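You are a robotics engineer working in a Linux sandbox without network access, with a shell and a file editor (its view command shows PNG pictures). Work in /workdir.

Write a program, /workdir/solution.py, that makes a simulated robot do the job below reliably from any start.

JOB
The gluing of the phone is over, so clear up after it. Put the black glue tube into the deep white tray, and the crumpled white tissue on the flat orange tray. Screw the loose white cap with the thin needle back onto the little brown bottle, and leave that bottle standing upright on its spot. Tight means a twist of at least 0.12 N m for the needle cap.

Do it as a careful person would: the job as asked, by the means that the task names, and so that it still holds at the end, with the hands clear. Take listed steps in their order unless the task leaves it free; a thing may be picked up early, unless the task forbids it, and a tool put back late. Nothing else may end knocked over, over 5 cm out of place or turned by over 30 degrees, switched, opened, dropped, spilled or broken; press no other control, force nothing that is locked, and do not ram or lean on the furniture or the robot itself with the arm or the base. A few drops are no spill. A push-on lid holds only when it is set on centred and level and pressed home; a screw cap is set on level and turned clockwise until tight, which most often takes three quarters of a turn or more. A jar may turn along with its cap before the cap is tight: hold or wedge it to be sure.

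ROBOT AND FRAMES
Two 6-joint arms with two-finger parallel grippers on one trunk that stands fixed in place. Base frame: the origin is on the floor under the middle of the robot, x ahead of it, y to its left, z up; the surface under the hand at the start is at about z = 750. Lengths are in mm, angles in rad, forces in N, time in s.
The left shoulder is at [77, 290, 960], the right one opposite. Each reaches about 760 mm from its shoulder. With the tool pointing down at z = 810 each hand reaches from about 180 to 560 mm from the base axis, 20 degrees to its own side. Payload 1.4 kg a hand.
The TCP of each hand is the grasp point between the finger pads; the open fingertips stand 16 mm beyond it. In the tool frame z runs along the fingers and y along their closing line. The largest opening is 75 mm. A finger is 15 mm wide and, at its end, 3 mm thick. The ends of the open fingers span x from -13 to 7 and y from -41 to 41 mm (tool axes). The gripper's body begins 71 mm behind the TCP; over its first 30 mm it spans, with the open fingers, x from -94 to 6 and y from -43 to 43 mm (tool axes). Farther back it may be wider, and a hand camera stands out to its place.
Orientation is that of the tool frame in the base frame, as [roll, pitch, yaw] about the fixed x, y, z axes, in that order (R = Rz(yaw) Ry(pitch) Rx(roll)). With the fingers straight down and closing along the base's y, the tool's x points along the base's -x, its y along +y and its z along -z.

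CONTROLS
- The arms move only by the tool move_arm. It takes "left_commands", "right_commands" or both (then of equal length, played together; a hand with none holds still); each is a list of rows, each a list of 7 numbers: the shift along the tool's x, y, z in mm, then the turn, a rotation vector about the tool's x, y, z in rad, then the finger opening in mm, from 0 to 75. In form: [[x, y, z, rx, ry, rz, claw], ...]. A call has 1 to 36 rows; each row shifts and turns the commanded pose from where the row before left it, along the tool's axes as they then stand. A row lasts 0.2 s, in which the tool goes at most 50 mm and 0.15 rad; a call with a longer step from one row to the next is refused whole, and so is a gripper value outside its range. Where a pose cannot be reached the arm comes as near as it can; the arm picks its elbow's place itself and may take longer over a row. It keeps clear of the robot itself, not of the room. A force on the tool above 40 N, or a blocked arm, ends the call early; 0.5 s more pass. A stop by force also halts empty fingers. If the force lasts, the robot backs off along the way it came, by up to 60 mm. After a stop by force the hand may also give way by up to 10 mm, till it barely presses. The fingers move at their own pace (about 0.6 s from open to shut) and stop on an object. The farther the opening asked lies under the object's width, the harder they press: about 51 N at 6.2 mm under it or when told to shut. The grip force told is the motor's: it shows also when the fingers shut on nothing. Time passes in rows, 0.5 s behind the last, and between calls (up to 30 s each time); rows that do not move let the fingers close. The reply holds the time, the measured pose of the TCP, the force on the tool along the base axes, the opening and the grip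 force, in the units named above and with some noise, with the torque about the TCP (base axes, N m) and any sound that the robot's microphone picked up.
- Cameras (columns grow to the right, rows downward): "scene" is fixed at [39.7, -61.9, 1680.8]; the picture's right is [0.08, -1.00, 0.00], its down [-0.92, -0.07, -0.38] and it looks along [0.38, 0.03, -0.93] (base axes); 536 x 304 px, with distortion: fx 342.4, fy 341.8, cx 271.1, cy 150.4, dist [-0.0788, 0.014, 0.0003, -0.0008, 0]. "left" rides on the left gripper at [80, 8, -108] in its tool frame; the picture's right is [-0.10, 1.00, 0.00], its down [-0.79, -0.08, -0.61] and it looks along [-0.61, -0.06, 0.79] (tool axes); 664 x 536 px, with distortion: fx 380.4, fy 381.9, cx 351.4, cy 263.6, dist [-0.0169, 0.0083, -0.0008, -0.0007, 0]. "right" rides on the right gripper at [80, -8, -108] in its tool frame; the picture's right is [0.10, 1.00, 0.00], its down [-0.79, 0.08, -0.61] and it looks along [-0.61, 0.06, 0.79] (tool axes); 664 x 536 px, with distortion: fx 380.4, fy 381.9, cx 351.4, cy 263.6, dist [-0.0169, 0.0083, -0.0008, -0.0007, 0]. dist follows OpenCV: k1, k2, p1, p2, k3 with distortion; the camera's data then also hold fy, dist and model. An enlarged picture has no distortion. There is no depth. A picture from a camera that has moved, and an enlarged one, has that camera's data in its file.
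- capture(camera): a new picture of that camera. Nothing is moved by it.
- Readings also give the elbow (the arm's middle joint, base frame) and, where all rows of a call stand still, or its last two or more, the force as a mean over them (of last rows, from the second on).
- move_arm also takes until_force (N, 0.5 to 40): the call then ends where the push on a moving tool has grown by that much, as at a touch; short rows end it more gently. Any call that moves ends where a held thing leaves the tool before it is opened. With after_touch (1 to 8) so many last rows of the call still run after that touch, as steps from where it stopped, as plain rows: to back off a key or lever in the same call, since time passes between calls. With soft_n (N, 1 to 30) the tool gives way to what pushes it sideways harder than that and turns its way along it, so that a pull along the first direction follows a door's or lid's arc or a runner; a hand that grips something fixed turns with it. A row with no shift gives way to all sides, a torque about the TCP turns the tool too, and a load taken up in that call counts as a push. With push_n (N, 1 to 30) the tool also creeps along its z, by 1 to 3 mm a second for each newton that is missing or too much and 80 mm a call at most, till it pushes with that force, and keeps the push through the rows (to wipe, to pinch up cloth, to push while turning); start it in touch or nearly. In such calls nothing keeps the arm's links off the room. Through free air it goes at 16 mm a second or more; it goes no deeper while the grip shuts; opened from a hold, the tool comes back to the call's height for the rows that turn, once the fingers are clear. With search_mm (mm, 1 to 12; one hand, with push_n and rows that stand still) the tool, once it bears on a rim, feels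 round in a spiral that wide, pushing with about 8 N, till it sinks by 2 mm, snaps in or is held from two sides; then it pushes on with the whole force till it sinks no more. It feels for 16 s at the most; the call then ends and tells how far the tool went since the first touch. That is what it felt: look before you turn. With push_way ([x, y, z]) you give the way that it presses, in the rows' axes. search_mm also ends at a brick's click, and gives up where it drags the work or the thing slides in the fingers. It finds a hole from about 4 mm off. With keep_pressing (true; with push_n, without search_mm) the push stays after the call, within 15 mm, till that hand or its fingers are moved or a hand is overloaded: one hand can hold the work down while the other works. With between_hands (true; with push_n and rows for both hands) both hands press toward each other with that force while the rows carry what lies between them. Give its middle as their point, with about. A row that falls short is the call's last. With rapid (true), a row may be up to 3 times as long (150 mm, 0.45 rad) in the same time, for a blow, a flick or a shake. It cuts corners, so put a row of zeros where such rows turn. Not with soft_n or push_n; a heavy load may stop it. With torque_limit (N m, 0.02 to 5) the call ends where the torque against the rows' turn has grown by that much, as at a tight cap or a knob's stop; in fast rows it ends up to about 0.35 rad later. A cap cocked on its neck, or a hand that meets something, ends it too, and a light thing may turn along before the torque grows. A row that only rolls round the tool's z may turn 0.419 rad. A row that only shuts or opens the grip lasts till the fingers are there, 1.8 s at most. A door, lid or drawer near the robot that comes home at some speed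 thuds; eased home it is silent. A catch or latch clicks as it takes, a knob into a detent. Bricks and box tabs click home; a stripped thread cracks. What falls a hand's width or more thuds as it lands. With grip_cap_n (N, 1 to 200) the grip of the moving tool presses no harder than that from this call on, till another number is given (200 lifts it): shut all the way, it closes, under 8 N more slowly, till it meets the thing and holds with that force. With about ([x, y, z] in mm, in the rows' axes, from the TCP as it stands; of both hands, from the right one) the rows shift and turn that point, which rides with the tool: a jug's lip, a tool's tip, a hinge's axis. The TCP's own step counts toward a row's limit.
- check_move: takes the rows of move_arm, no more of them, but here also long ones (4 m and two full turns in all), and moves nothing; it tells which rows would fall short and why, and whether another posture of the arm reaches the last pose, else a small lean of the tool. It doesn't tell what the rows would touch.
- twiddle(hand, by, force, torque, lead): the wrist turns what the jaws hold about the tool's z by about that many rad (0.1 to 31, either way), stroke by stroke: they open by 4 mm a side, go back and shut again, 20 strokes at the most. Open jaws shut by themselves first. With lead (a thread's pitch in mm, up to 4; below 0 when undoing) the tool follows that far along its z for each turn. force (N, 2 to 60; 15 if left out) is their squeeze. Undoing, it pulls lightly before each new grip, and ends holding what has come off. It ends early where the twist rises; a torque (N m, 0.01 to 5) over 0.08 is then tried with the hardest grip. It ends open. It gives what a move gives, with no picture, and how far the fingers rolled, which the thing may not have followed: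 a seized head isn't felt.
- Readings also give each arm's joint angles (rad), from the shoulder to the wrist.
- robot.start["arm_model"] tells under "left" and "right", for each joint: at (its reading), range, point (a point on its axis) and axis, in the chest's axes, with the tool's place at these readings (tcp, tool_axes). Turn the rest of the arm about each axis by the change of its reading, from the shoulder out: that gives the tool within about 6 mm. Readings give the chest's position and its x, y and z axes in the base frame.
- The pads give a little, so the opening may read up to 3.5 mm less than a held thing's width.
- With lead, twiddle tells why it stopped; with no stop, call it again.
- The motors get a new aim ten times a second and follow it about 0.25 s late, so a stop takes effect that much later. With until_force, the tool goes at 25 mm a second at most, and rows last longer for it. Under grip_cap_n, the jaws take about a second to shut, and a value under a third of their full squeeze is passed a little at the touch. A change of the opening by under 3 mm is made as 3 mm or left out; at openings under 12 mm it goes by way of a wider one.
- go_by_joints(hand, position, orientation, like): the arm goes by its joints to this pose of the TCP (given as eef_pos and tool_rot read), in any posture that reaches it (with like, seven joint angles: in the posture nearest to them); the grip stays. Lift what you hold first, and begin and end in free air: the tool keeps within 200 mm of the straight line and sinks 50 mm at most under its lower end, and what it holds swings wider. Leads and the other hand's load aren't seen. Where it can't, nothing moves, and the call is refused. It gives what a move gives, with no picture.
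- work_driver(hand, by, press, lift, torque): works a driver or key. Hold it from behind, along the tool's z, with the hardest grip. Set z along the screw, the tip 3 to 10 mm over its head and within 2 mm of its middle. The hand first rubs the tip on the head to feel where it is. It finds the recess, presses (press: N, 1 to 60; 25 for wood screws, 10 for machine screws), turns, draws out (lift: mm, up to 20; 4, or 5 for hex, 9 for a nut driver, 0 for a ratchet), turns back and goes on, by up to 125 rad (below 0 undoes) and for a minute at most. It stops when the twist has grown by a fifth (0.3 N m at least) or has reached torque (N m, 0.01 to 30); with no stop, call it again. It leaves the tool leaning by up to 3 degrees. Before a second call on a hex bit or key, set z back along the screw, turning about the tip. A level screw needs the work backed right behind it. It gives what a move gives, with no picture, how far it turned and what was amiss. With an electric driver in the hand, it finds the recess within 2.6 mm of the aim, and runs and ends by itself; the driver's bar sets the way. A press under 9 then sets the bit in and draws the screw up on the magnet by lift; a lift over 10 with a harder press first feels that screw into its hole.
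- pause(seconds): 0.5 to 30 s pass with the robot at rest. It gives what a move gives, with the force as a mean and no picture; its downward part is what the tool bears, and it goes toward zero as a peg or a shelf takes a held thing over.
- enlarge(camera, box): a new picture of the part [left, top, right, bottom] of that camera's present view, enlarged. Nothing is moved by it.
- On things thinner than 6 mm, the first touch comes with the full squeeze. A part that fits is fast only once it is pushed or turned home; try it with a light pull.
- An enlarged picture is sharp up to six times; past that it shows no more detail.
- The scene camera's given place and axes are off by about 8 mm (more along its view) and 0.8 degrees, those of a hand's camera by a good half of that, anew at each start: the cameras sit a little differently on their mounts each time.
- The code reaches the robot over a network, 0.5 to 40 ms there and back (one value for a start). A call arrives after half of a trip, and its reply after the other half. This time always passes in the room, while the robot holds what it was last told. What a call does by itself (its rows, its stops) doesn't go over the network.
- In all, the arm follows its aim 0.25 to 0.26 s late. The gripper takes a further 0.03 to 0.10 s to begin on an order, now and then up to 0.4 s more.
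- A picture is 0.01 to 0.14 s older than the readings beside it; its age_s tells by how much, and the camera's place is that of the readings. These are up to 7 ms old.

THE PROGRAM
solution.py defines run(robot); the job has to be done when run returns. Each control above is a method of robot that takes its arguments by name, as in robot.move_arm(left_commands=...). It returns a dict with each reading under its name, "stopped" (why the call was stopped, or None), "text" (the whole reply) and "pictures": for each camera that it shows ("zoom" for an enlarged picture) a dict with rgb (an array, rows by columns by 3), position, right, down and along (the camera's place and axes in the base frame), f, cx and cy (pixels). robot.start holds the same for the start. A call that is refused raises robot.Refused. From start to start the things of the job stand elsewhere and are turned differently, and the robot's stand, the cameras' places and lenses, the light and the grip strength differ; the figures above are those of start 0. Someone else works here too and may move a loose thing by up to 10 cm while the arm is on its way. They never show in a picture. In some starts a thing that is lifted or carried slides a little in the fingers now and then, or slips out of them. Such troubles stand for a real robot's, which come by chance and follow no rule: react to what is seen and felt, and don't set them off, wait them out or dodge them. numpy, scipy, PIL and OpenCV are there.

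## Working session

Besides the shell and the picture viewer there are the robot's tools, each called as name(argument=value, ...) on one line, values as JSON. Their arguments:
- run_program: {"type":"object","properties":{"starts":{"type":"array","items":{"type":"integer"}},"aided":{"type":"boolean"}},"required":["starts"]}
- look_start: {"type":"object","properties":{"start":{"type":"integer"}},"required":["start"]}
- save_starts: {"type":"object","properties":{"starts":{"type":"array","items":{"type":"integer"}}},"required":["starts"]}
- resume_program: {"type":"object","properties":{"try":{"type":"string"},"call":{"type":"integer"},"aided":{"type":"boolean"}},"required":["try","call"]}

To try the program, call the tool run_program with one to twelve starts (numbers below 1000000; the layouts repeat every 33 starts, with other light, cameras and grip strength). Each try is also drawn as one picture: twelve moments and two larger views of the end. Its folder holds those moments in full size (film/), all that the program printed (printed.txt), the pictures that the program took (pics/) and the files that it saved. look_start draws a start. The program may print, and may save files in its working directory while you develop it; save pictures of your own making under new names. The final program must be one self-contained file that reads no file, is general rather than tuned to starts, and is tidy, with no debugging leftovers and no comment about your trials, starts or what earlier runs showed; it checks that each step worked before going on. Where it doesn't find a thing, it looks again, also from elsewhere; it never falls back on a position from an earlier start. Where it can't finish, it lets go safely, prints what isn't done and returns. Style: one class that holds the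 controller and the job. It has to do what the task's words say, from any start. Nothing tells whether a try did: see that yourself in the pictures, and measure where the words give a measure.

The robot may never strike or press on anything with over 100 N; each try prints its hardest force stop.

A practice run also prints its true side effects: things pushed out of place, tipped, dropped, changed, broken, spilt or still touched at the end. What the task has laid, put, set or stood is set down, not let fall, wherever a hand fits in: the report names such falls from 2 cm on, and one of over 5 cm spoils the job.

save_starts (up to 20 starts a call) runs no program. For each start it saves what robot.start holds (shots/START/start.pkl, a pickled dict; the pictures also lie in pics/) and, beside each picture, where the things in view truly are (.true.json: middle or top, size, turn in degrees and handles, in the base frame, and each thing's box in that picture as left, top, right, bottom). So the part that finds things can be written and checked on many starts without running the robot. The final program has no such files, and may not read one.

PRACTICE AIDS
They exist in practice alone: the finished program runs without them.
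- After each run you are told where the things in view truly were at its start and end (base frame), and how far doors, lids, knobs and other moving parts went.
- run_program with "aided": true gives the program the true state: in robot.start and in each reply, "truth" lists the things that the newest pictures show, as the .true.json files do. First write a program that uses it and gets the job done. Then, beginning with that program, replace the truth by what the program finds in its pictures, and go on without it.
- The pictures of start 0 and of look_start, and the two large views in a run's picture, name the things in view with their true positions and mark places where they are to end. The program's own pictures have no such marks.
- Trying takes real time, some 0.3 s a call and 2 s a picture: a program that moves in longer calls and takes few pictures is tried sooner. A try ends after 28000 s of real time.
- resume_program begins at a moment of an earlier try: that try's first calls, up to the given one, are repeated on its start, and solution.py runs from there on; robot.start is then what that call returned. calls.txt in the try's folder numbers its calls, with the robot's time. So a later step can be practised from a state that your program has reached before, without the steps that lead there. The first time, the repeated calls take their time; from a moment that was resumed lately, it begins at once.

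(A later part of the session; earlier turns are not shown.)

```bash
cd /workdir && cat dev/p3_fit.py dev/dbg.py rep.py dev/mk.sh
```

```text
    # ---------------------------------------------------------------- fitting round things to a picture

    def outline(self, view, shape, pose, step=4.0):
        """Points (in the thing's frame) on the visible edges of a round thing, and the edges' normals in the picture."""
        angles = np.arange(48) * np.pi / 24
        circle = np.c_[np.cos(angles), np.sin(angles)]
        eye = self.carry(np.linalg.inv(pose), view.pose[:3, 3])
        facing = circle @ eye[:2] > 0.35 * np.linalg.norm(eye[:2])
        points, normals, nearer = [], [], []
        for profile, creases in shape[::-1]:
            rings = np.concatenate([np.c_[radius * circle, np.full(48, height)] for radius, height in profile])
            pixels = self.project(view, self.carry(pose, rings)).astype(np.float32)
            hull = cv2.convexHull(pixels, returnPoints=False)[:, 0]
            sides = list(zip(hull, np.roll(hull, -1)))
            for ring, whole in creases:
                index = 48 * ring + np.arange(48)
                sides += list(zip(index[facing | whole], np.roll(index, -1)[facing | whole]))
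            ahead = 0.0
            for a, b in sides:
                along = pixels[b] - pixels[a]
                length = max(float(np.linalg.norm(along)), 1e-6)
                for share in np.arange(ahead, length, step) / length:
                    pixel = (pixels[a] + share * along).tolist()
                    if all(cv2.pointPolygonTest(other, pixel, True) < -step / 2 for other in nearer):
                        points.append(rings[a] + share * (rings[b] - rings[a]))
                        normals.append([along[1] / length, -along[0] / length])
                ahead = (ahead - length) % step
            nearer.append(pixels[hull])
        return np.array(points).reshape(-1, 3), np.array(normals).reshape(-1, 2)

    @staticmethod
    def tones(view, blur=1.0):
        """The picture in logarithms, where contrasts do not depend on the light."""
        return cv2.GaussianBlur(np.log(view.rgb.astype(np.float32) + 20), (0, 0), blur)

    @staticmethod
    def sample(image, pixels):
        return cv2.remap(image, np.asarray(pixels, np.float32), None, cv2.INTER_LINEAR, borderMode=cv2.BORDER_REPLICATE)

    def edges(self, tones, pixels, normals, reach):
        """The nearest clear edge along each normal, and its contrast."""
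        steps = np.arange(-reach - 1, reach + 1.01, 0.5)
        across, along = pixels[:, None] + steps[:, None] * normals[:, None], normals[:, None, ::-1] * [1, -1]
        profile = sum(self.sample(tones, across + k * along) for k in (-2, 0, 2)) / 3
        contrast, steps = np.linalg.norm(profile[:, 4:] - profile[:, :-4], axis=2), steps[2:-2]
        liking = np.minimum(contrast, 0.12 + 0.1 * contrast) * np.exp(-(steps / reach) ** 2)
        peak = (contrast[:, 1:-1] >= contrast[:, :-2]) & (contrast[:, 1:-1] >= contrast[:, 2:])
        best, rows = (liking[:, 1:-1] * peak).argmax(1) + 1, np.arange(len(pixels))
        before, top, after = (contrast[rows, best + k] for k in (-1, 0, 1))
        fine = np.clip(0.25 * (before - after) / np.minimum(before - 2 * top + after, -1e-9), -0.25, 0.25)
        return pixels + normals * (steps[best] + fine)[:, None], top * peak[rows, best - 1]

    def fit(self, view, shape, pose, spread, hidden=None, reaches=(10, 8, 6, 4, 3, 3)):
        """Fits a round thing's place and lean to the picture's edges. spread: how far each may be off, in its frame.

        Returns the pose and the share of the outline that lies on edges.
        """
        tones, size = self.tones(view), np.array(view.rgb.shape[1::-1])
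        change, spread, share = np.zeros(5), np.array(spread, float), 0.0

        def moved(change):
            return pose @ self.frame(change[:3], [*change[3:], 0])

        for reach in reaches:
            points, normals = self.outline(view, shape, moved(change))
            pixels = self.project(view, self.carry(moved(change), points))
            shown = ((pixels > 3) & (pixels < size - 4)).all(1)
            if hidden is not None:
                shown[shown] = ~hidden[pixels[shown, 1].astype(int), pixels[shown, 0].astype(int)]
            if shown.sum() < 25:
                return moved(change), 0.0
            points, normals = points[shown], normals[shown]
            found, contrast = self.edges(tones, pixels[shown], normals, reach)

            def gaps(change):
                return ((self.project(view, self.carry(moved(change), points)) - found) * normals).sum(1)

            for _ in range(3):
                gap = gaps(change)
                weight = np.minimum(contrast / 0.05, 1) / np.hypot(1, gap / (reach / 4)) / max(1.5, reach / 2)
                slope = np.stack([(gaps(change + nudge) - gap) / 1e-3 for nudge in np.diag(spread) * 1e-3], 1) * weight[:, None]
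                change = change - spread * np.linalg.solve(slope.T @ slope + np.eye(5), slope.T @ (gap * weight) + change / spread)
            share = float(np.mean((np.abs(gaps(change)) < 1.2) & (contrast > 0.02)))
        return moved(change), share

    @staticmethod
    def slide(terms, reach):
        """Slides sets of pixels over their feature maps together. Returns the weighted sum of their means for each shift."""
        sides = 2 * np.broadcast_to(reach, 2) + 1
        total = np.zeros(sides[::-1], np.float32)
        for weight, image, pixels in terms:
            image = image * np.float32(weight / len(pixels))
            for corner in np.round(pixels).astype(int) - reach:
                (x0, y0), (x1, y1) = np.maximum(-corner, 0), np.clip(image.shape[::-1] - corner, 0, sides)
                if x0 < x1 and y0 < y1:
                    total[y0:y1, x0:x1] += image[corner[1] + y0:corner[1] + y1, corner[0] + x0:corner[0] + x1]
        return total

    def scale(self, view, point):
        """Pixels to the millimetre at this point."""
        return view.lens[0, 0] / ((point - view.pose[:3, 3]) @ view.pose[:3, 2])

    @staticmethod
    def shrunk(view, factor):
        small = Bag(**vars(view))
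        small.rgb = cv2.resize(view.rgb, None, fx=factor, fy=factor, interpolation=cv2.INTER_AREA)
        small.lens = np.array([[factor, 0, factor / 2 - 0.5], [0, factor, factor / 2 - 0.5], [0, 0, 1]]) @ view.lens
        return small

    def edge_terms(self, view, shape, pose, maps):
        """An outline's pixels, sorted to the maps of edges that run their way."""
        points, normals = self.outline(view, shape, pose, 2.5)
        pixels = self.project(view, self.carry(pose, points))
        bins = np.round(np.arctan2(normals[:, 1], normals[:, 0]) / np.pi * len(maps)).astype(int) % len(maps)
        return [(np.mean(bins == k), image, pixels[bins == k]) for k, image in enumerate(maps) if (bins == k).any()]

    def edge_maps(self, view, full):
        """For six directions, how clear an edge lies across it, from 0 to 1 at this contrast a pixel."""
        tones = self.tones(view, 0.8)
        right, down = cv2.Sobel(tones, -1, 1, 0) / 8, cv2.Sobel(tones, -1, 0, 1) / 8
        slopes = [np.linalg.norm(right * np.cos(a) + down * np.sin(a), axis=2) for a in np.arange(6, dtype=np.float32) * np.pi / 6]
        clear = [np.clip((slopes[k] - slopes[k - 3]) / full, -0.5, 1).astype(np.float32) for k in range(6)]
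        return [cv2.GaussianBlur(cv2.dilate(image, np.ones((2, 2))), (0, 0), 0.8) for image in clear]

    def cap_maps(self, view, scale):
        """Where the picture is like the needle (thin and dark) and like the strap (thin and bluer than around)."""
        tones = self.tones(view, 0.6)
        grey, blue = tones.mean(2), cv2.GaussianBlur(tones[..., 2] + tones[..., 1] - 2 * tones[..., 0], (0, 0), max(0.5 * scale, 0.8))

        def disc(width):
            return cv2.getStructuringElement(cv2.MORPH_ELLIPSE, (2 * int(width * scale / 2) + 3,) * 2)

        needle = np.clip(cv2.morphologyEx(grey, cv2.MORPH_BLACKHAT, disc(2.0)) / 0.4, 0, 1)
        strap = np.clip(cv2.morphologyEx(blue, cv2.MORPH_TOPHAT, disc(6.0)) / 0.2, 0, 1)
        return cv2.dilate(needle, np.ones((2, 2))), cv2.GaussianBlur(cv2.dilate(strap, disc(2.0)), (0, 0), scale)

    def resting_cap(self, place, heading):
        turn = Rotation.from_euler("ZY", [heading, CAP_LEAN]).as_matrix()
        return self.frame([place[0], place[1], self.bench + CAP_RISE], turn)

    def slid(self, view, pose, terms, reach):
        """The pose, moved at its height to where its pixels suit their maps best, and how well they do."""
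        total, moved = self.slide(terms, reach), pose.copy()
        shift = np.array(np.unravel_index(total.argmax(), total.shape))[::-1] - reach
        moved[:3, 3] = self.on_level(view, self.project(view, pose[:3, 3]) + shift, pose[2, 3])
        return moved, float(total.max())

    def find_cap(self, view, guesses, reach, spread=(4, 4, 4, 0.12, 0.08), hidden=None):
        """The cap in an enlarged picture, turned like one of the guessed poses and within reach mm of it."""
        small = self.shrunk(view, min(1.0, 3.0 / self.scale(view, guesses[0][:3, 3])))
        scale = self.scale(small, guesses[0][:3, 3])
        edges, (needle, strap) = self.edge_maps(small, 0.04), self.cap_maps(small, scale)
        marks = ((1, needle, np.outer(np.linspace(18, 28, 8), UP)), (-0.3, needle, np.outer([30.5, 32], UP)), (1, strap, TETHER))
        best = (-1.0, None)
        for pose in guesses:
            for span in (reach, 4):
                terms = [(weight, image, self.project(small, self.carry(pose, points))) for weight, image, points in marks]
                pose, score = self.slid(small, pose, terms + self.edge_terms(small, CAP, pose, edges), int(span * scale))
            best = max(best, (score, pose), key=lambda found: found[0])
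        pose, share = self.fit(view, CAP, best[1], spread, hidden)
        return pose, share, best[0]

    def find_bottle(self, view, guess, reach, hidden=None, lean=0.03):
        """The upright bottle in an enlarged picture, within reach mm of the guess."""
        small = self.shrunk(view, min(1.0, 2.0 / self.scale(view, guess)))
        scale, pose, tones = self.scale(small, guess), self.frame(guess), self.tones(small)
        edges = self.edge_maps(small, 0.06)
        brown = tones[..., 0] - tones[..., 2]
        brown = np.clip((brown - np.median(brown)) / 0.15, 0, 1)
        for span in (reach, 4):
            body = self.project(small, self.carry(pose, [[x, y, z] for x in (-8, 8) for y in (-8, 8) for z in (5, 15, 25, 35)]))
            pose, score = self.slid(small, pose, self.edge_terms(small, BOTTLE, pose, edges) + [(1, brown, body)], int(span * scale))
        pose, share = self.fit(view, BOTTLE, pose, [4, 4, 4, lean, lean], hidden)
        return pose, share, score

    def covered(self, view, solids=()):
        """The part of a picture that the gripper and these other solids may cover."""
        mask, half = np.zeros(view.rgb.shape[:2], np.uint8), view.opening / 2
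        parts = [[(x, side * (half + y), z) for z, back, wide in ((16.5, -4, 4), (-45, -85, 26), (-66, -95, 26))
                  for x in (back, 7.5) for y in (-0.5, wide)] for side in (-1, 1)]
        parts.append(list(product((-94, 6), (-48, 48), (-59, -100))))
        for solid in [self.carry(view.tool, part) for part in parts] + list(solids):
            cv2.fillConvexPoly(mask, cv2.convexHull(np.clip(self.project(view, solid), -9e3, 9e3).astype(np.int32)), 1)
        return mask > 0

import pickle, time
np.set_printoptions(precision=2, suppress=True, linewidth=160)
def say(c, h, tag='', goal=None):
    T = c.true_tool(h); s = c.state
    extra = '' if goal is None else f"miss {T[:3,3]-goal[:3,3]} {np.degrees(c.turn_of(T@np.linalg.inv(goal)))}"
    print(f"{tag} t={s['t']} {h} {T[:3,3].round(1)} {extra} F {s[h+'_ft_force']} T {s[h+'_torque']} op {s[h+'_opening']} {s[h+'_gripper_force']}")
def truth(c, name):
    t = c.state['truth']; t = t['things'] if isinstance(t, dict) else t
    t = [x for x in t if x['name'] == name]
    return t[0] if t else None
def draw(c, view, items, name):
    im = view.rgb.copy()
    for shape, pose in items:
        for u in c.project(view, c.carry(pose, c.outline(view, shape, pose, 6.)[0])):
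            cv2.circle(im, tuple(np.int32(u*16)), 14, (255, 0, 0), -1, cv2.LINE_AA, 4)
    cv2.imwrite(name, im[..., ::-1])
def save_views(c, views, name):
    out = []
    for v in views:
        d = dict(vars(v)); d['rgb'] = cv2.imencode('.png', v.rgb)[1]; out.append(d)
    pickle.dump((out, {h: dict(vars(a)) for h, a in c.arms.items()}, c.bench, c.things, dict(strap=c.strap,twist=c.twist,stand=c.stand)), open(name, 'wb'))
def cal(c, name):
    views = c.survey(); c.calibrate(views); save_views(c, views, name)
    for h in HANDS: print(np.degrees(c.arms[h].offsets), c.arms[h].mount[:3,3])
    return views
def load_cal(c, path):
    for h, a in pickle.load(open(path, 'rb'))[1].items():
        for k in ('offsets', 'mount', 'free', 'given_mount'): setattr(c.arms[h], k, a[k])
        c.arms[h].opening = c.state[h+'_opening']
def lean(T):
    return 'lean %.1f toward %.0f' % (np.degrees(np.arccos(abs(T[2,2]))), np.degrees(np.arctan2(T[1,2], T[0,2])))
FLIP = np.diag([-1., 1, -1, 1])
def resumed(robot, start, path):
    now = dict(robot.start); robot.start = pickle.load(open(f'/workdir/shots/{start}/start.pkl', 'rb'))
    c = ClearUp(robot); c.state.update(now); load_cal(c, '/workdir/' + path)
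    for h in HANDS:
        if c.state[h+'_gripper_force'] > 3: c.arms[h].opening = 0
    return c
def both(c,h,held,bot,name,span=80):
    T=c.true_tool(h); mid=(c.carry(T@held,[0,0,20])+c.carry(bot,[0,0,20]))/2
    v=c.zoom(h,mid,span)
    gs=[v.tool@held@c.frame(turn=[0,a,0]) for a in np.radians(np.arange(-8,9,4))]
    p,share,score=c.find_cap(v,gs,10,[4,2,6,.03,.1]); q=np.linalg.inv(v.tool)@p
    b,bs,bsc=c.find_bottle(v,bot[:3,3],8,c.covered(v,p))
    r=np.linalg.inv(b)@p
    print(name,'held',q[:3,3],q[:3,2],round(share,2),'bottle',b[:3,3],lean(b),round(bs,2),'rel',r[:3,3],lean(r))
    draw(c,v,[(CAP,p),(BOTTLE,b)],name+'.png')
    return q,b
def tr(c,names=('needle',)):
    t=c.state['truth']; t = t['things'] if isinstance(t, dict) else t
    print('   ',[(x['name'],x['centre'],x.get('yaw'),x.get('tilt')) for x in t if any(n in x['name'] for n in names)])
def capped(c,h,bot,name):
    v=c.zoom(h,c.carry(bot,[0,0,40]),80)
    cap=bot@c.frame([0,0,44])
    b,bs,bsc=c.find_bottle(v,bot[:3,3],8,c.covered(v,cap))
    p,share,score=c.find_cap(v,[b@c.frame([0,0,44],[0,0,a]) for a in np.arange(24)*np.pi/12],3,[2,2,3,.03,.03])
    r=np.linalg.inv(b)@p; q=np.linalg.inv(v.tool)@p
    print(name,'cap in tool',q[:3,3],q[:3,2],round(share,2),'bottle',b[:3,3],lean(b),round(bs,2),'rel',r[:3,3],lean(r),'strap',np.degrees(np.arctan2(-p[1,0],-p[0,0])).round())
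    draw(c,v,[(CAP,p),(BOTTLE,b)],name+'.png')
    return p,b
def unload(c,h):
    r=c.call('go_by_joints',hand=h,position=c.state[h+'_eef_pos'],orientation=c.state[h+'_tool_rot'],like=c.state[h+'_joint angles']); c.arms[h].lead=np.zeros(6); return r
def tt(c,names=('tissue','black glue','parts tray')):
    c.state.update(c.robot.capture(camera='scene'))
    t=c.state['truth']; t = t['things'] if isinstance(t, dict) else t
    for x in t:
        if any(n in x['name'] for n in names) and 'cap of' not in x['name']: print('    ',*[v for k,v in x.items() if k not in('box','size')])

_print=print
def print(*a,**k):
    if OFF or not TOFILE or str(a[0]).startswith(('Setback','Not done','Done')): _print(*a,**k)
    if not OFF:
        with open('log.txt','a') as f: _print(*a,file=f,**k)
TOFILE=True
def trace(c,what,*a):
    t=c.state['t']
    def P(T): return '(%.0f,%.0f,%.0f|%.0f)'%(*T[:2,3],T[2,3]-c.bench,np.degrees(c.bearing(T[:3,0])))
    def H(T): return '(%.0f,%.0f,%.0f|h%.0f p%.0f r%.0f)'%(*T[:2,3],T[2,3]-c.bench,np.degrees(c.heading(T)),np.degrees(np.arctan2(-T[2,0],-T[2,2])),np.degrees(np.arcsin(T[2,1])))
    if what in('see','again'): print(t,what,a[0],'%.2f'%a[1],P(a[2]),'d',(a[2]-a[3])[:2,3].round(0))
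    elif what=='pick': print(t,'pick',a[0],H(a[2]))
    elif what in('put','relay'): print(t,what,a[0] and '%.1f %s'%(a[0][0],H(a[0][1])))
    elif what in('grip','touch'): s=c.state; h=a[0]; print(t,what,H(c.true_tool(h)),s[h+'_opening'],s[h+'_gripper_force'],s[h+'_ft_force'])
    elif what=='stock':
        print(t,'bench %.1f'%c.bench,{n:P(p) for n,p in c.things.items()})
        if not OFF: save_views(c,a[0],'survey.pkl'); pickle.dump(dict(c.robot.start),open('start.pkl','wb')); pickle.dump(c.clutter,open('clutter.pkl','wb'))
    elif what in('loose','held','bottle','capped','hanging'):
        global NP; NP+=1; draw(c,a[0],a[1],'f%03d_%s.png'%(NP,what)); save_views(c,[a[0]],'f%03d.pkl'%NP); print(t,NP,what,*[P(x) if getattr(x,'shape',0)==(4,4) else np.round(x,2) for x in a[2:]])
    elif what in('stroke','twist') and 'truth' in c.state: print(t,what,*a); tt(c,('needle',))
    else: print(t,what,*[P(x) if getattr(x,'shape',0)==(4,4) else np.round(x,2) if isinstance(x,(float,np.ndarray)) else x for x in a])
ClearUp.trace=trace; OFF=False; NP=0
_look=ClearUp.look
def look(c,h):
    v=_look(c,h)
    if c.clutter is not None: LOOKS.append(v); save_views(c,[v],'look%02d.pkl'%len(LOOKS))
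    return v
ClearUp.look=look; LOOKS=[]
def resume(robot,run,snap):
    now=dict(robot.start); robot.start=pickle.load(open(f'/workdir/runs/{run}/start.pkl','rb'))
    c=ClearUp(robot); c.state.update(now)
    vs,arms,c.bench,things=pickle.load(open(f'/workdir/runs/{run}/survey.pkl','rb'))[:4]
    for h in HANDS: vars(c.arms[h]).update(arms[h])
    vs=[Bag(**d) for d in vs]
    for v in vs: v.rgb=cv2.imdecode(v.rgb,1)
    if os.path.exists(f'/workdir/runs/{run}/clutter.pkl'): c.clutter=pickle.load(open(f'/workdir/runs/{run}/clutter.pkl','rb'))
    else: c.take_stock(vs)
    _,arms,c.bench,c.things,*more=pickle.load(open(f'/workdir/runs/{run}/{snap}.pkl','rb'))
    for h in HANDS: vars(c.arms[h]).update(arms[h])
    if more: vars(c).update(more[0])
    return c
import os
import sys,re,glob
# rep.py N... : brief of runs
for a in sys.argv[1:]:
    for d in sorted(glob.glob(f'runs/{int(a):03d}_*')):
        print('==',d)
        for l in open(d+'/log.txt'):
            if re.search(r'^\S+ \d+ (held|bottle|capped|loose)|^\S+ over| grip | touch | put | pick |^     needle',l): continue
            m=re.search(r' see (.*?) (\d\.\d\d) .*d \[(.*)\]',l)
            if m and max(abs(float(x)) for x in m[3].split())<13: continue
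            print(l.rstrip()[:230])
#!/bin/bash
cd /workdir/dev; cat p?_*.py dbg.py "$@" > /workdir/solution.py
```

run_program(starts=[5,23,13,20], aided=true)

```text
start 5: the program ran to its end; ended at 464 s after 300 calls; force stops 0; side effects: none; picture: runs/045_start5/film.png
truly, at the start (base frame, mm): black glue tube middle [592.0, 137.0, 760.0], turned 161.0 degrees; white tray top [675.0, -62.0, 753.0], turned 45.0 degrees; crumpled tissue middle [638.0, 267.0, 758.0]; silicone parts tray middle [397.0, 155.0, 755.0], turned 53.0 degrees; needle bottle middle [405.0, -115.0, 774.0], turned 105.0 degrees; lid middle [541.0, -220.0, 860.0], turned -135.0 degrees; alcohol pad tin middle [424.0, -219.0, 757.0], turned 45.0 degrees; cleaning sponge middle [353.0, -283.0, 761.0]; alcohol bottle middle [541.0, -220.0, 806.0], turned -135.0 degrees; big plastic cup middle [503.0, -275.0, 785.0], turned 45.0 degrees; needle cap middle [482.0, -6.0, 763.0], turned 48.0 degrees; small plastic cup middle [458.0, -317.0, 770.0], turned 45.0 degrees; lid middle [593.0, -188.0, 831.0], turned -135.0 degrees; spare battery middle [399.0, -357.0, 752.0], turned 49.0 degrees; toothbrush middle [251.0, -378.0, 758.0], turned 49.0 degrees; flux bottle middle [593.0, -188.0, 791.0], turned -135.0 degrees
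truly, at the end (base frame, mm): black glue tube middle [667.0, -64.0, 764.0], turned 155.0 degrees; white tray top [674.0, -57.0, 753.0], turned 44.0 degrees; crumpled tissue middle [398.0, 152.0, 766.0]; silicone parts tray middle [397.0, 155.0, 755.0], turned 53.0 degrees; needle bottle middle [406.0, -115.0, 774.0], turned 142.0 degrees; toothbrush middle [251.0, -378.0, 758.0], turned 49.0 degrees; spare battery middle [307.0, -442.0, 752.0], turned 40.0 degrees; heating plate middle [170.0, -594.0, 790.0], turned 45.0 degrees; cleaning sponge middle [353.0, -283.0, 761.0]; spare battery middle [399.0, -357.0, 752.0], turned 49.0 degrees; small plastic cup middle [458.0, -317.0, 770.0], turned 45.0 degrees; alcohol pad tin middle [424.0, -219.0, 757.0], turned 45.0 degrees; job sheet middle [457.0, -585.0, 752.0], its own corners [[452.0, -672.0, 750.0], [539.0, -614.0, 752.0], [462.0, -497.0, 752.0], [375.0, -555.0, 752.0]], 100% lying open; big plastic cup middle [503.0, -275.0, 785.0], turned 45.0 degrees; lid middle [541.0, -220.0, 860.0], turned -135.0 degrees; needle cap middle [421.0, -101.0, 798.0], turned -106.0 degrees
truly, parts that move: holder jaw slides from 0 (shut) to 35 (open) mm: -0 at the start, -0 to -0 on the way, -0 at the end
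Setback: the left arm does not reach [584. 165. 787.]
Setback: the cap sits aslant in the fingers
Done.

start 23: the program ran to its end; ended at 606 s after 422 calls; force stops 0; side effects: none; picture: runs/045_start23/film.png
truly, at the start (base frame, mm): black glue tube middle [592.0, 138.0, 760.0], turned 161.0 degrees; white tray top [675.0, -62.0, 753.0], turned 45.0 degrees; crumpled tissue middle [638.0, 268.0, 758.0]; silicone parts tray middle [339.0, 95.0, 755.0], turned -44.0 degrees; needle bottle middle [424.0, -33.0, 774.0], turned -175.0 degrees; alcohol pad tin middle [424.0, -219.0, 757.0], turned 45.0 degrees; cleaning sponge middle [353.0, -283.0, 761.0]; lid middle [541.0, -220.0, 860.0], turned -135.0 degrees; needle cap middle [482.0, -5.0, 763.0], turned 48.0 degrees; alcohol bottle middle [541.0, -220.0, 806.0], turned -135.0 degrees; big plastic cup middle [503.0, -275.0, 785.0], turned 45.0 degrees; cap of the black glue tube middle [577.0, 195.0, 766.0], turned 161.0 degrees; lid middle [593.0, -188.0, 831.0], turned -135.0 degrees; small plastic cup middle [458.0, -317.0, 770.0], turned 45.0 degrees; spare battery middle [400.0, -357.0, 752.0], turned 49.0 degrees; flux bottle middle [593.0, -188.0, 791.0], turned -135.0 degrees
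truly, at the end (base frame, mm): black glue tube middle [642.0, -84.0, 764.0], turned -29.0 degrees; white tray top [667.0, -66.0, 753.0], turned 45.0 degrees; crumpled tissue middle [346.0, 80.0, 766.0]; silicone parts tray middle [339.0, 95.0, 755.0], turned -44.0 degrees; needle bottle middle [432.0, -29.0, 774.0], turned -21.0 degrees; toothbrush middle [251.0, -378.0, 758.0], turned 49.0 degrees; spare battery middle [308.0, -442.0, 752.0], turned 40.0 degrees; heating plate middle [170.0, -594.0, 790.0], turned 45.0 degrees; heat dial middle [242.0, -624.0, 777.0], turned to 0.0 degrees (shut 0.0, open 180.0); cleaning sponge middle [353.0, -283.0, 761.0]; spare battery middle [400.0, -357.0, 752.0], turned 49.0 degrees; small plastic cup middle [458.0, -317.0, 770.0], turned 45.0 degrees; alcohol pad tin middle [424.0, -219.0, 757.0], turned 45.0 degrees; job sheet middle [457.0, -584.0, 752.0], its own corners [[452.0, -672.0, 750.0], [540.0, -614.0, 752.0], [462.0, -497.0, 752.0], [375.0, -555.0, 752.0]], 100% lying open; big plastic cup middle [503.0, -275.0, 785.0], turned 45.0 degrees; lid middle [541.0, -220.0, 860.0], turned -135.0 degrees
truly, parts that move: heat dial turns from 0 (shut) to 180 (open) degrees: 0 at the start, 0 to 0 on the way, 0 at the end; holder jaw slides from 0 (shut) to 35 (open) mm: -0 at the start, -0 to -0 on the way, -0 at the end
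Setback: the left arm does not reach [585. 153. 788.]
Setback: the left arm was stopped: stopped in row 4 (left hand): the held thing left the tool; the commanded pose is now the measured one
Setback: the tissue has slipped out
Setback: the cap sits aslant in the fingers
Done.

start 13: the program ran to its end; ended at 569 s after 366 calls; force stops 0; side effects: none; picture: runs/045_start13/film.png
truly, at the start (base frame, mm): black glue tube middle [592.0, 137.0, 760.0], turned 161.0 degrees; white tray top [653.0, -34.0, 753.0], turned 42.0 degrees; crumpled tissue middle [638.0, 267.0, 758.0]; silicone parts tray middle [371.0, 114.0, 755.0], turned -70.0 degrees; needle bottle middle [372.0, -120.0, 774.0], turned -56.0 degrees; alcohol pad tin middle [424.0, -219.0, 757.0], turned 45.0 degrees; lid middle [541.0, -220.0, 860.0], turned -135.0 degrees; cleaning sponge middle [353.0, -283.0, 761.0]; needle cap middle [482.0, -6.0, 763.0], turned 48.0 degrees; alcohol bottle middle [541.0, -220.0, 806.0], turned -135.0 degrees; big plastic cup middle [503.0, -275.0, 785.0], turned 45.0 degrees; lid middle [593.0, -188.0, 831.0], turned -135.0 degrees; small plastic cup middle [458.0, -317.0, 770.0], turned 45.0 degrees; flux bottle middle [593.0, -188.0, 791.0], turned -135.0 degrees; cap of the black glue tube middle [577.0, 195.0, 766.0], turned 161.0 degrees; spare battery middle [399.0, -357.0, 752.0], turned 49.0 degrees
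truly, at the end (base frame, mm): black glue tube middle [641.0, -46.0, 764.0], turned 161.0 degrees; white tray top [652.0, -32.0, 753.0], turned 42.0 degrees; crumpled tissue middle [639.0, 266.0, 758.0]; silicone parts tray middle [372.0, 60.0, 755.0], turned -69.0 degrees; needle bottle middle [368.0, -128.0, 774.0], turned 34.0 degrees; toothbrush middle [251.0, -378.0, 758.0], turned 49.0 degrees; spare battery middle [307.0, -442.0, 752.0], turned 40.0 degrees; heating plate middle [170.0, -594.0, 790.0], turned 45.0 degrees; heat dial middle [242.0, -624.0, 777.0], turned to 0.0 degrees (shut 0.0, open 180.0); cleaning sponge middle [353.0, -283.0, 761.0]; spare battery middle [399.0, -357.0, 752.0], turned 49.0 degrees; small plastic cup middle [458.0, -317.0, 770.0], turned 45.0 degrees; alcohol pad tin middle [424.0, -219.0, 757.0], turned 45.0 degrees; needle cap middle [384.0, -115.0, 798.0], turned -108.0 degrees; job sheet middle [457.0, -585.0, 752.0], its own corners [[452.0, -672.0, 750.0], [539.0, -614.0, 752.0], [462.0, -497.0, 752.0], [375.0, -555.0, 752.0]], 100% lying open; big plastic cup middle [503.0, -275.0, 785.0], turned 45.0 degrees
truly, parts that move: heat dial turns from 0 (shut) to 180 (open) degrees: 0 at the start, 0 to 0 on the way, 0 at the end; holder jaw slides from 0 (shut) to 35 (open) mm: -0 at the start, -0 to -0 on the way, -0 at the end
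Setback: the glue tube has been moved
Setback: the glue tube has been moved
Setback: the left arm was stopped: stopped in row 3 (left hand): the held thing left the tool; the commanded pose is now the measured one
Setback: the left arm was stopped: stopped in row 3 (left hand): the held thing left the tool; the commanded pose is now the measured one
Setback: the orange tray has been moved
Setback: the left arm was stopped: stopped in row 3 (left hand): the held thing left the tool; the commanded pose is now the measured one
Setback: the left arm was stopped: stopped in row 3 (left hand): the held thing left the tool; the commanded pose is now the measured one
Setback: the left arm was stopped: stopped in row 3 (left hand): the held thing left the tool; the commanded pose is now the measured one
Setback: the left arm was stopped: stopped in row 3 (left hand): the held thing left the tool; the commanded pose is now the measured one
Setback: the left arm was stopped: stopped in row 3 (left hand): the held thing left the tool; the commanded pose is now the measured one
Setback: the left arm was stopped: stopped in row 3 (left hand): the held thing left the tool; the commanded pose is now the measured one
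Setback: the cap sits aslant in the fingers
Not done: the tissue is not on the orange tray

start 20: the program ran to its end; ended at 486 s after 316 calls; force stops 0; side effects: none; picture: runs/045_start20/film.png
truly, at the start (base frame, mm): black glue tube middle [592.0, 137.0, 760.0], turned 161.0 degrees; white tray top [675.0, -62.0, 753.0], turned 45.0 degrees; crumpled tissue middle [638.0, 267.0, 758.0]; silicone parts tray middle [374.0, 115.0, 755.0], turned 167.0 degrees; needle bottle middle [391.0, -56.0, 774.0], turned 89.0 degrees; alcohol pad tin middle [424.0, -219.0, 757.0], turned 45.0 degrees; cleaning sponge middle [353.0, -283.0, 761.0]; needle cap middle [482.0, -6.0, 763.0], turned 48.0 degrees; lid middle [541.0, -220.0, 860.0], turned -135.0 degrees; cap of the black glue tube middle [577.0, 195.0, 766.0], turned 161.0 degrees; alcohol bottle middle [541.0, -220.0, 806.0], turned -135.0 degrees; big plastic cup middle [503.0, -275.0, 785.0], turned 45.0 degrees; small plastic cup middle [458.0, -317.0, 770.0], turned 45.0 degrees; lid middle [593.0, -188.0, 831.0], turned -135.0 degrees; toothbrush middle [251.0, -378.0, 758.0], turned 49.0 degrees; spare battery middle [399.0, -357.0, 752.0], turned 49.0 degrees
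truly, at the end (base frame, mm): black glue tube middle [649.0, -86.0, 764.0], turned 74.0 degrees; white tray top [674.0, -63.0, 753.0], turned 45.0 degrees; crumpled tissue middle [391.0, 116.0, 766.0]; silicone parts tray middle [374.0, 115.0, 755.0], turned 167.0 degrees; needle bottle middle [390.0, -54.0, 774.0], turned 165.0 degrees; toothbrush middle [251.0, -378.0, 758.0], turned 49.0 degrees; spare battery middle [307.0, -442.0, 752.0], turned 40.0 degrees; heating plate middle [170.0, -594.0, 790.0], turned 45.0 degrees; cleaning sponge middle [353.0, -283.0, 761.0]; spare battery middle [399.0, -357.0, 752.0], turned 49.0 degrees; small plastic cup middle [458.0, -317.0, 770.0], turned 45.0 degrees; alcohol pad tin middle [424.0, -219.0, 757.0], turned 45.0 degrees; big plastic cup middle [503.0, -275.0, 785.0], turned 45.0 degrees; job sheet middle [457.0, -585.0, 752.0], its own corners [[452.0, -672.0, 750.0], [539.0, -614.0, 752.0], [462.0, -497.0, 752.0], [375.0, -555.0, 752.0]], 100% lying open; lid middle [541.0, -220.0, 860.0], turned -135.0 degrees; mouse pad middle [515.0, -538.0, 751.0], turned 45.0 degrees
truly, parts that move: holder jaw slides from 0 (shut) to 35 (open) mm: -0 at the start, -0 to -0 on the way, -0 at the end; fan switch slides from 0 (shut) to 6 (open) mm: 0 at the start, 0 to 0 on the way, 0 at the end
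Setback: the cap sits aslant in the fingers
Setback: the cap is not seen to sit well in the fingers
Done.
```

```bash
cd /workdir && cat runs/045_start13/log.txt | cut -c1-220 | head -90
```

```text
59.5 bench 745.0 {'glue tube': '(581,124,0|-87)', 'tissue': '(624,270,0|1)', 'white tray': '(651,-26,0|45)', 'orange tray': '(368,117,0|-70)', 'bottle': '(375,-117,0|-0)', 'needle cap': '(500,5,3|7)'}
59.5 pick left (580,126,23|h-267 p-0 r-8)
86.9 see glue tube 0.82 (589,144,0|102) d [ 8. 20.]
98.7 see glue tube 0.92 (581,148,0|102) d [ 0. 24.]
Setback: the glue tube has been moved
102.7 pick left (581,151,18|h-258 p-10 r0)
108.7 see glue tube 0.78 (589,144,0|104) d [ 8. -4.]
110.7 see glue tube 0.76 (590,147,0|105) d [0. 3.]
120.6 grip (585,151,13|h-255 p-10 r1) 29.6 28.9 [-4.0, 1.1, -0.6]
121.7 put None
121.7 relay 9.2 (527,118,18|h-138 p-10 r0)
137.4 touch (527,118,15|h-138 p-10 r-0) 29.6 29.0 [-0.8, 0.7, 0.3]
143.2 see glue tube 0.80 (530,120,0|-138) d [ 1. -1.]
143.2 pick right (527,117,19|h42 p38 r0)
157.2 see glue tube 0.72 (517,107,0|-140) d [-13. -13.]
159.2 see glue tube 0.45 (518,110,0|-139) d [2. 3.]
167.9 see glue tube 0.69 (536,125,0|-136) d [19. 18.]
Setback: the glue tube has been moved
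171.9 pick right (534,123,19|h44 p38 r0)
175.0 see glue tube 0.72 (516,108,0|-140) d [-20. -17.]
183.3 see glue tube 0.70 (536,125,0|-136) d [-1. -0.]
186.4 see glue tube 0.52 (537,124,0|-140) d [ 2. -1.]
196.5 grip (535,122,14|h40 p38 r0) 31.7 28.9 [-0.6, -0.6, 0.6]
197.9 put 5.1 (639,-36,26|h40 p38 r-6)
200.9 see white tray 0.53 (529,46,0|44) d [-122.   73.]
210.8 see white tray 0.70 (653,-29,0|43) d [ 3. -3.]
218.6 touch (642,-39,18|h38 p39 r-6) 31.5 27.7 [3.6, 2.0, 0.1]
223.9 see glue tube 0.74 (627,-48,0|-143) d [-19.  -9.]
223.9 see white tray 0.59 (647,-33,0|40) d [-7. -4.]
223.9 pick left (622,269,19|h16 p30 r0)
234.4 see tissue 0.75 (623,275,0|2) d [-0.  5.]
236.2 see tissue 0.56 (622,274,0|-0) d [-2. -1.]
248.9 grip (622,273,16|h15 p30 r-0) 26.3 3.4 [0.1, -0.1, -0.9]
Setback: the left arm was stopped: stopped in row 3 (left hand): the held thing left the tool; the commanded pose is now the measured one
249.9 put 5.3 (372,102,19|h65 p30 r0)
254.5 see orange tray 0.76 (369,117,0|-68) d [ 1. -0.]
260.8 touch (376,101,29|h67 p30 r-1) 26.3 3.3 [-2.3, 2.0, 1.1]
Setback: the left arm was stopped: stopped in row 3 (left hand): the held thing left the tool; the commanded pose is now the measured one
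262.0 put 5.3 (373,102,19|h67 p30 r0)
263.7 see orange tray 0.82 (371,62,0|-69) d [  2. -55.]
275.7 see orange tray 0.92 (371,63,0|-68) d [  2. -54.]
Setback: the orange tray has been moved
284.2 touch (623,274,17|h15 p31 r-0) 26.3 2.7 [-0.5, -1.0, 0.3]
Setback: the left arm was stopped: stopped in row 3 (left hand): the held thing left the tool; the commanded pose is now the measured one
285.2 put 3.6 (370,61,19|h67 p30 r0)
290.0 see orange tray 0.83 (372,62,0|-68) d [ 0. -1.]
296.3 touch (372,59,28|h67 p30 r-0) 26.3 2.9 [0.3, -0.3, 0.0]
Setback: the left arm was stopped: stopped in row 3 (left hand): the held thing left the tool; the commanded pose is now the measured one
298.0 put 3.6 (371,60,19|h67 p30 r0)
299.7 see orange tray 0.82 (372,62,0|-68) d [ 0. -0.]
305.9 touch (372,60,28|h68 p30 r-0) 26.3 3.5 [0.4, 0.2, 0.2]
Setback: the left arm was stopped: stopped in row 3 (left hand): the held thing left the tool; the commanded pose is now the measured one
315.8 touch (622,274,17|h15 p31 r-0) 26.3 3.2 [4.1, -0.7, 0.1]
Setback: the left arm was stopped: stopped in row 3 (left hand): the held thing left the tool; the commanded pose is now the measured one
317.4 put 3.6 (371,60,19|h67 p30 r0)
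322.1 see orange tray 0.84 (372,63,0|-66) d [0. 0.]
328.4 touch (373,60,28|h69 p30 r-0) 26.3 2.6 [0.8, -0.3, 0.6]
Setback: the left arm was stopped: stopped in row 3 (left hand): the held thing left the tool; the commanded pose is now the measured one
329.5 put 3.6 (371,61,19|h69 p30 r0)
331.2 see orange tray 0.83 (372,62,0|-66) d [-0. -1.]
337.6 touch (374,59,28|h69 p30 r-1) 26.3 2.6 [-1.8, 1.7, 1.6]
Setback: the left arm was stopped: stopped in row 3 (left hand): the held thing left the tool; the commanded pose is now the measured one
348.0 touch (623,273,18|h15 p31 r-1) 26.3 2.5 [-0.7, 0.7, 0.0]
354.6 pick left (500,5,21|h7 p17 r-0)
358.9 1 loose (502,5,-1|17) 0.85 2.18
360.6 2 loose (501,6,-2|8) 0.9 2.21
361.8 3 loose (501,5,-1|8) 0.84 2.15
366.8 4 loose (500,4,-0|8) 0.79 2.28
371.9 aim [-0.22 -0.12 -0.16]
374.5 grip (498,5,19|h8 p16 r-0) 17.2 58.9 [0.3, 0.4, 0.2]
375.8 5 held [-0.62 -0.   -0.78  3.59  0.02 18.76] 0.88 2.37
Setback: the cap sits aslant in the fingers
387.9 touch (499,64,21|h-84 p20 r-0) 17.2 58.6 [-3.4, 0.4, -0.3]
393.3 pick right (500,55,21|h-84 p-13 r0)
404.9 6 loose (501,62,-2|-74) 0.89 2.18
406.6 7 loose (502,62,-2|-80) 0.88 2.48
407.8 8 loose (502,62,-1|-80) 0.83 2.42
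413.0 9 loose (502,62,-0|-80) 0.76 2.5
418.3 aim [-1.91 -0.98 -1.63]
420.9 grip (505,59,24|h-81 p-13 r1) 17.2 59.1 [2.5, 2.0, 0.3]
422.0 10 held [-0.08  0.01 -1.   -0.49  0.25 22.6 ] 0.83 2.04
439.9 11 held [-0.09  0.01 -1.   -0.46  0.22 22.59] 0.86 2.49
439.9 12 bottle [ 375.92 -117.27  744.06] 0.95 1.58
439.9 over [-2.99 -0.05 38.99] 0.13
443.3 13 held [-0.08  0.01 -1.   -0.4   0.23 22.47] 0.83 2.39
443.3 14 bottle [ 375.78 -116.35  744.15] 0.96 1.58
443.3 over [ 0.43 -0.33 17.83] 0.65
448.5 15 held [-0.08  0.01 -1.   -0.36  0.22 22.42] 0.84 2.38
448.5 16 bottle [ 375.88 -116.91  744.39] 1.0 1.52
448.5 over [-0.35  0.38  7.13] 0.05
```

View /workdir/runs/045_start13/film.png

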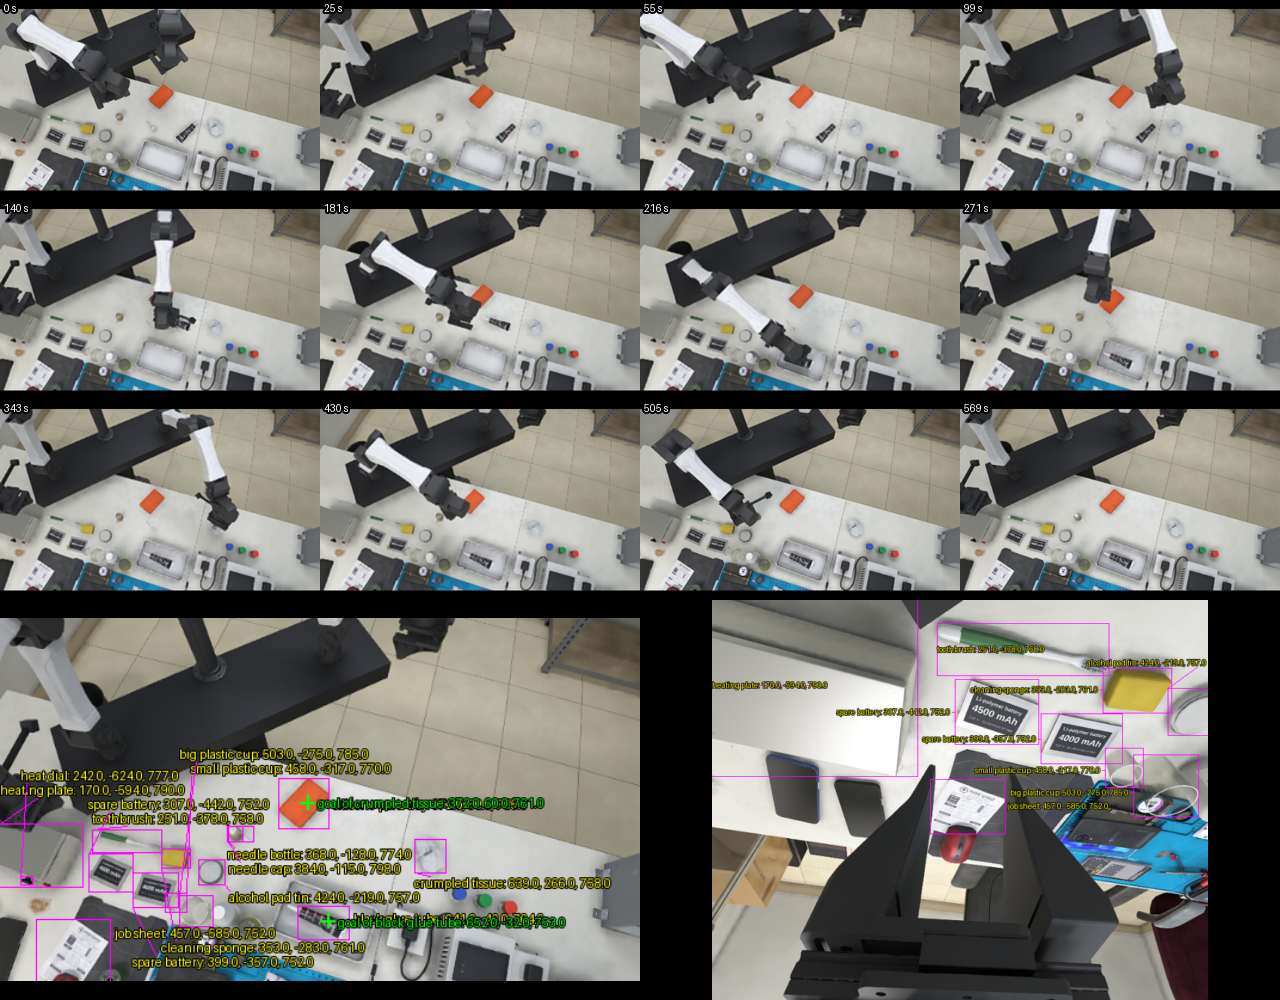

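```bash
cd /workdir && for d in runs/04[2-5]_*; do echo $d; grep -A3 "see tissue" $d/log.txt | grep " grip "; done; grep -n "left the tool" -B2 -A1 runs/045_start13/calls.txt | cut -c1-260 | head -30; cat runs/045_start23/log.txt | cut -c1-200 | head -60
```

```text
runs/042_start14
132.2 grip (267,244,22|h50 p0 r-0) 25.6 3.5 [-0.5, 1.2, -1.6]
runs/042_start2
208.2 grip (259,192,21|h35 p0 r-0) 25.9 2.7 [0.2, 0.2, -1.8]
runs/042_start3
runs/043_start15
191.0 grip (243,244,23|h55 p0 r-0) 25.8 4.3 [-2.5, 1.0, 0.4]
runs/043_start22
209.3 grip (623,262,17|h-1 p21 r0) 24.8 3.0 [-4.0, 0.4, 0.2]
230.4 grip (612,253,13|h11 p30 r0) 25.5 4.1 [2.9, -1.1, -0.8]
runs/043_start23
590.4 grip (622,278,21|h38 p30 r-0) 24.8 1.5 [1.7, -0.2, 0.3]
611.0 grip (602,292,15|h-0 p20 r-0) 25.3 2.3 [5.4, 0.2, -0.6]
runs/043_start27
146.0 grip (263,238,24|h36 p0 r0) 25.2 3.0 [0.0, -0.5, -0.6]
runs/043_start3
216.0 grip (620,283,22|h13 p20 r-0) 24.8 3.9 [7.1, -1.3, 0.9]
runs/043_start5
732.0 grip (622,285,15|h13 p30 r-0) 24.9 3.3 [0.1, 0.0, 0.6]
runs/044_start2
runs/045_start13
248.9 grip (622,273,16|h15 p30 r-0) 26.3 3.4 [0.1, -0.1, -0.9]
runs/045_start20
199.7 grip (625,259,15|h19 p30 r-0) 25.3 3.4 [-0.8, 0.1, -0.2]
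runs/045_start23
286.4 grip (617,281,16|h16 p30 r-0) 25.5 3.1 [0.8, -0.2, -0.7]
312.4 grip (622,288,15|h-3 p20 r-0) 25.3 2.5 [-0.7, 0.0, 0.4]
runs/045_start5
217.5 grip (620,284,13|h14 p30 r-0) 25.3 4.1 [-0.1, -0.2, 0.2]
60.6 bench 741.1 {'glue tube': '(581,149,0|97)', 'tissue': '(623,280,0|-12)', 'white tray': '(676,-50,0|47)', 'orange tray': '(339,101,0|-42)', 'bottle': '(428,-25,0|-2)', 'needle cap': '(502,8,3|6)'}
60.6 pick left (581,152,18|h-263 p-10 r0)
87.9 see glue tube 0.79 (589,151,0|106) d [8. 2.]
90.8 see glue tube 0.82 (587,150,0|109) d [-2. -1.]
Setback: the left arm does not reach [585. 153. 788.]
94.8 pick left (586,152,19|h-71 p30 r0)
102.0 see glue tube 0.74 (588,164,0|105) d [ 1. 14.]
104.3 see glue tube 0.58 (586,171,0|106) d [-2.  7.]
115.9 grip (584,175,14|h-73 p30 r-0) 28.3 24.0 [1.4, -0.3, 0.1]
Setback: the left arm was stopped: stopped in row 4 (left hand): the held thing left the tool; the commanded pose is now the measured one
122.4 pick left (582,175,19|h-74 p20 r0)
124.5 see glue tube 0.73 (583,165,0|107) d [-0. -9.]
126.5 see glue tube 0.70 (581,168,0|109) d [-1.  3.]
138.4 grip (580,170,14|h-71 p20 r-0) 29.0 23.7 [-0.3, -0.3, -0.3]
139.7 put None
139.7 relay 17.5 (499,149,19|h46 p20 r0)
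155.3 touch (498,149,16|h45 p20 r0) 29.0 23.5 [-1.6, 0.9, -0.4]
161.2 see glue tube 0.77 (512,167,0|-136) d [14. 17.]
161.2 pick left (510,166,18|h-136 p-0 r0)
168.8 see glue tube 0.76 (509,162,0|-135) d [-3. -6.]
170.9 see glue tube 0.78 (505,159,0|-136) d [-4. -2.]
182.3 grip (504,158,17|h-136 p0 r0) 29.4 22.7 [1.4, -1.4, 0.3]
183.4 put None
183.4 relay 15.6 (501,151,18|h46 p-0 r0)
202.4 touch (500,152,16|h45 p-0 r0) 29.2 23.5 [-2.2, 0.2, 0.1]
208.3 see glue tube 0.80 (495,150,0|47) d [-4. -1.]
208.3 pick right (493,148,19|h47 p38 r0)
220.2 see glue tube 0.70 (500,150,0|45) d [ 5. -0.]
222.2 see glue tube 0.74 (502,151,0|45) d [3. 1.]
235.7 grip (498,149,14|h45 p38 r-0) 29.2 28.7 [-1.3, -1.9, 0.2]
237.0 put 12.5 (657,-66,28|h29 p39 r-12)
240.9 see white tray 0.56 (570,13,0|49) d [-106.   63.]
250.6 see white tray 0.63 (674,-54,0|45) d [-2. -4.]
258.9 touch (654,-69,18|h28 p39 r-11) 29.2 29.6 [-3.8, -1.2, 0.3]
264.8 see glue tube 0.72 (657,-66,0|27) d [-2.  5.]
264.8 see white tray 0.59 (663,-60,0|46) d [-10.  -6.]
264.8 pick left (621,279,19|h18 p30 r0)
275.1 see tissue 0.64 (622,285,0|-11) d [-1.  6.]
277.0 see tissue 0.48 (618,282,0|-13) d [-4. -3.]
286.4 grip (617,281,16|h16 p30 r-0) 25.5 3.1 [0.8, -0.2, -0.7]
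Setback: the tissue has slipped out
292.5 pick left (614,281,19|h2 p20 r0)
294.7 see tissue 0.71 (626,288,0|-14) d [11.  6.]
296.4 see tissue 0.68 (625,290,0|-18) d [-2.  2.]
312.4 grip (622,288,15|h-3 p20 r-0) 25.3 2.5 [-0.7, 0.0, 0.4]
313.7 put 2.7 (338,102,19|h-42 p20 r0)
326.9 see orange tray 0.88 (339,103,0|-44) d [-0.  2.]
334.5 touch (335,101,28|h-44 p20 r-1) 25.5 3.8 [0.6, -0.6, 0.9]
341.5 see tissue 0.76 (351,85,0|-65) d [ 15. -15.]
350.4 see tissue 0.60 (350,85,0|-59) d [ 14. -15.]
350.4 see orange tray 0.73 (339,103,0|-42) d [-0.  0.]
350.4 pick left (502,8,21|h6 p17 r0)
355.9 1 loose (502,9,-2|16) 0.86 2.19
357.6 2 loose (502,9,-1|8) 0.86 2.26
358.9 3 loose (501,9,-1|8) 0.81 2.22
364.0 4 loose (501,8,0|8) 0.84 2.3
365.1 aim [ 0.08 -0.41  0.31]
367.7 grip (501,8,20|h8 p17 r-1) 17.2 59.9 [-1.3, 2.3, 0.3]
368.9 5 held [-0.63 -0.01 -0.78  5.13  0.06 17.26] 0.9 2.32
Setback: the cap sits aslant in the fingersgrep: runs/044_start2/log.txt: No such file or directory
```

```bash
cd /workdir && sed -n 1,5p runs/045_start13/calls.txt | cut -c1-300; awk '$0 ~ /24[6-9]\.|25[0-2]\.|26[0-3]\./' runs/045_start13/calls.txt | cut -c1-300 | head -40; grep -l -i "tissue" dev/e*.py; ls runs | tr '\n' ' '
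```

```text
1 3.4 s move_arm
2 4.9 s move_arm
3 4.9 s capture
4 6.9 s move_arm
5 6.9 s capture
149 248.9 s move_arm
150 249.9 s move_arm
156 260.1 s move_arm
157 260.8 s go_by_joints
158 262.0 s move_arm
159 263.7 s move_arm
160 263.8 s capture
dev/e14.py
dev/e16.py
dev/e17.py
003_start0 004_start0 005_start0 006_start0 007_start0 008_start1 008_start2 009_start0 010_start0 011_start0 012_start0 013_start0 014_start0 015_start0 016_start0 017_start0 018_start0 018_start1 018_start14 018_start2 018_start22 018_start3 019_start0 020_start0 021_start0 022_start0 023_start0 024_start0 025_start0 026_start0 027_start0 028_start0 029_start0 030_start0 031_start0 032_start0 033_start1 033_start14 033_start2 033_start3 034_start3 035_start3 036_start3 037_start3 038_start3 039_start2 040_start3 041_start3 042_start14 042_start2 042_start3 043_start15 043_start22 043_start23 043_start27 043_start3 043_start5 044_start2 045_start13 045_start20 045_start23 045_start5 
```

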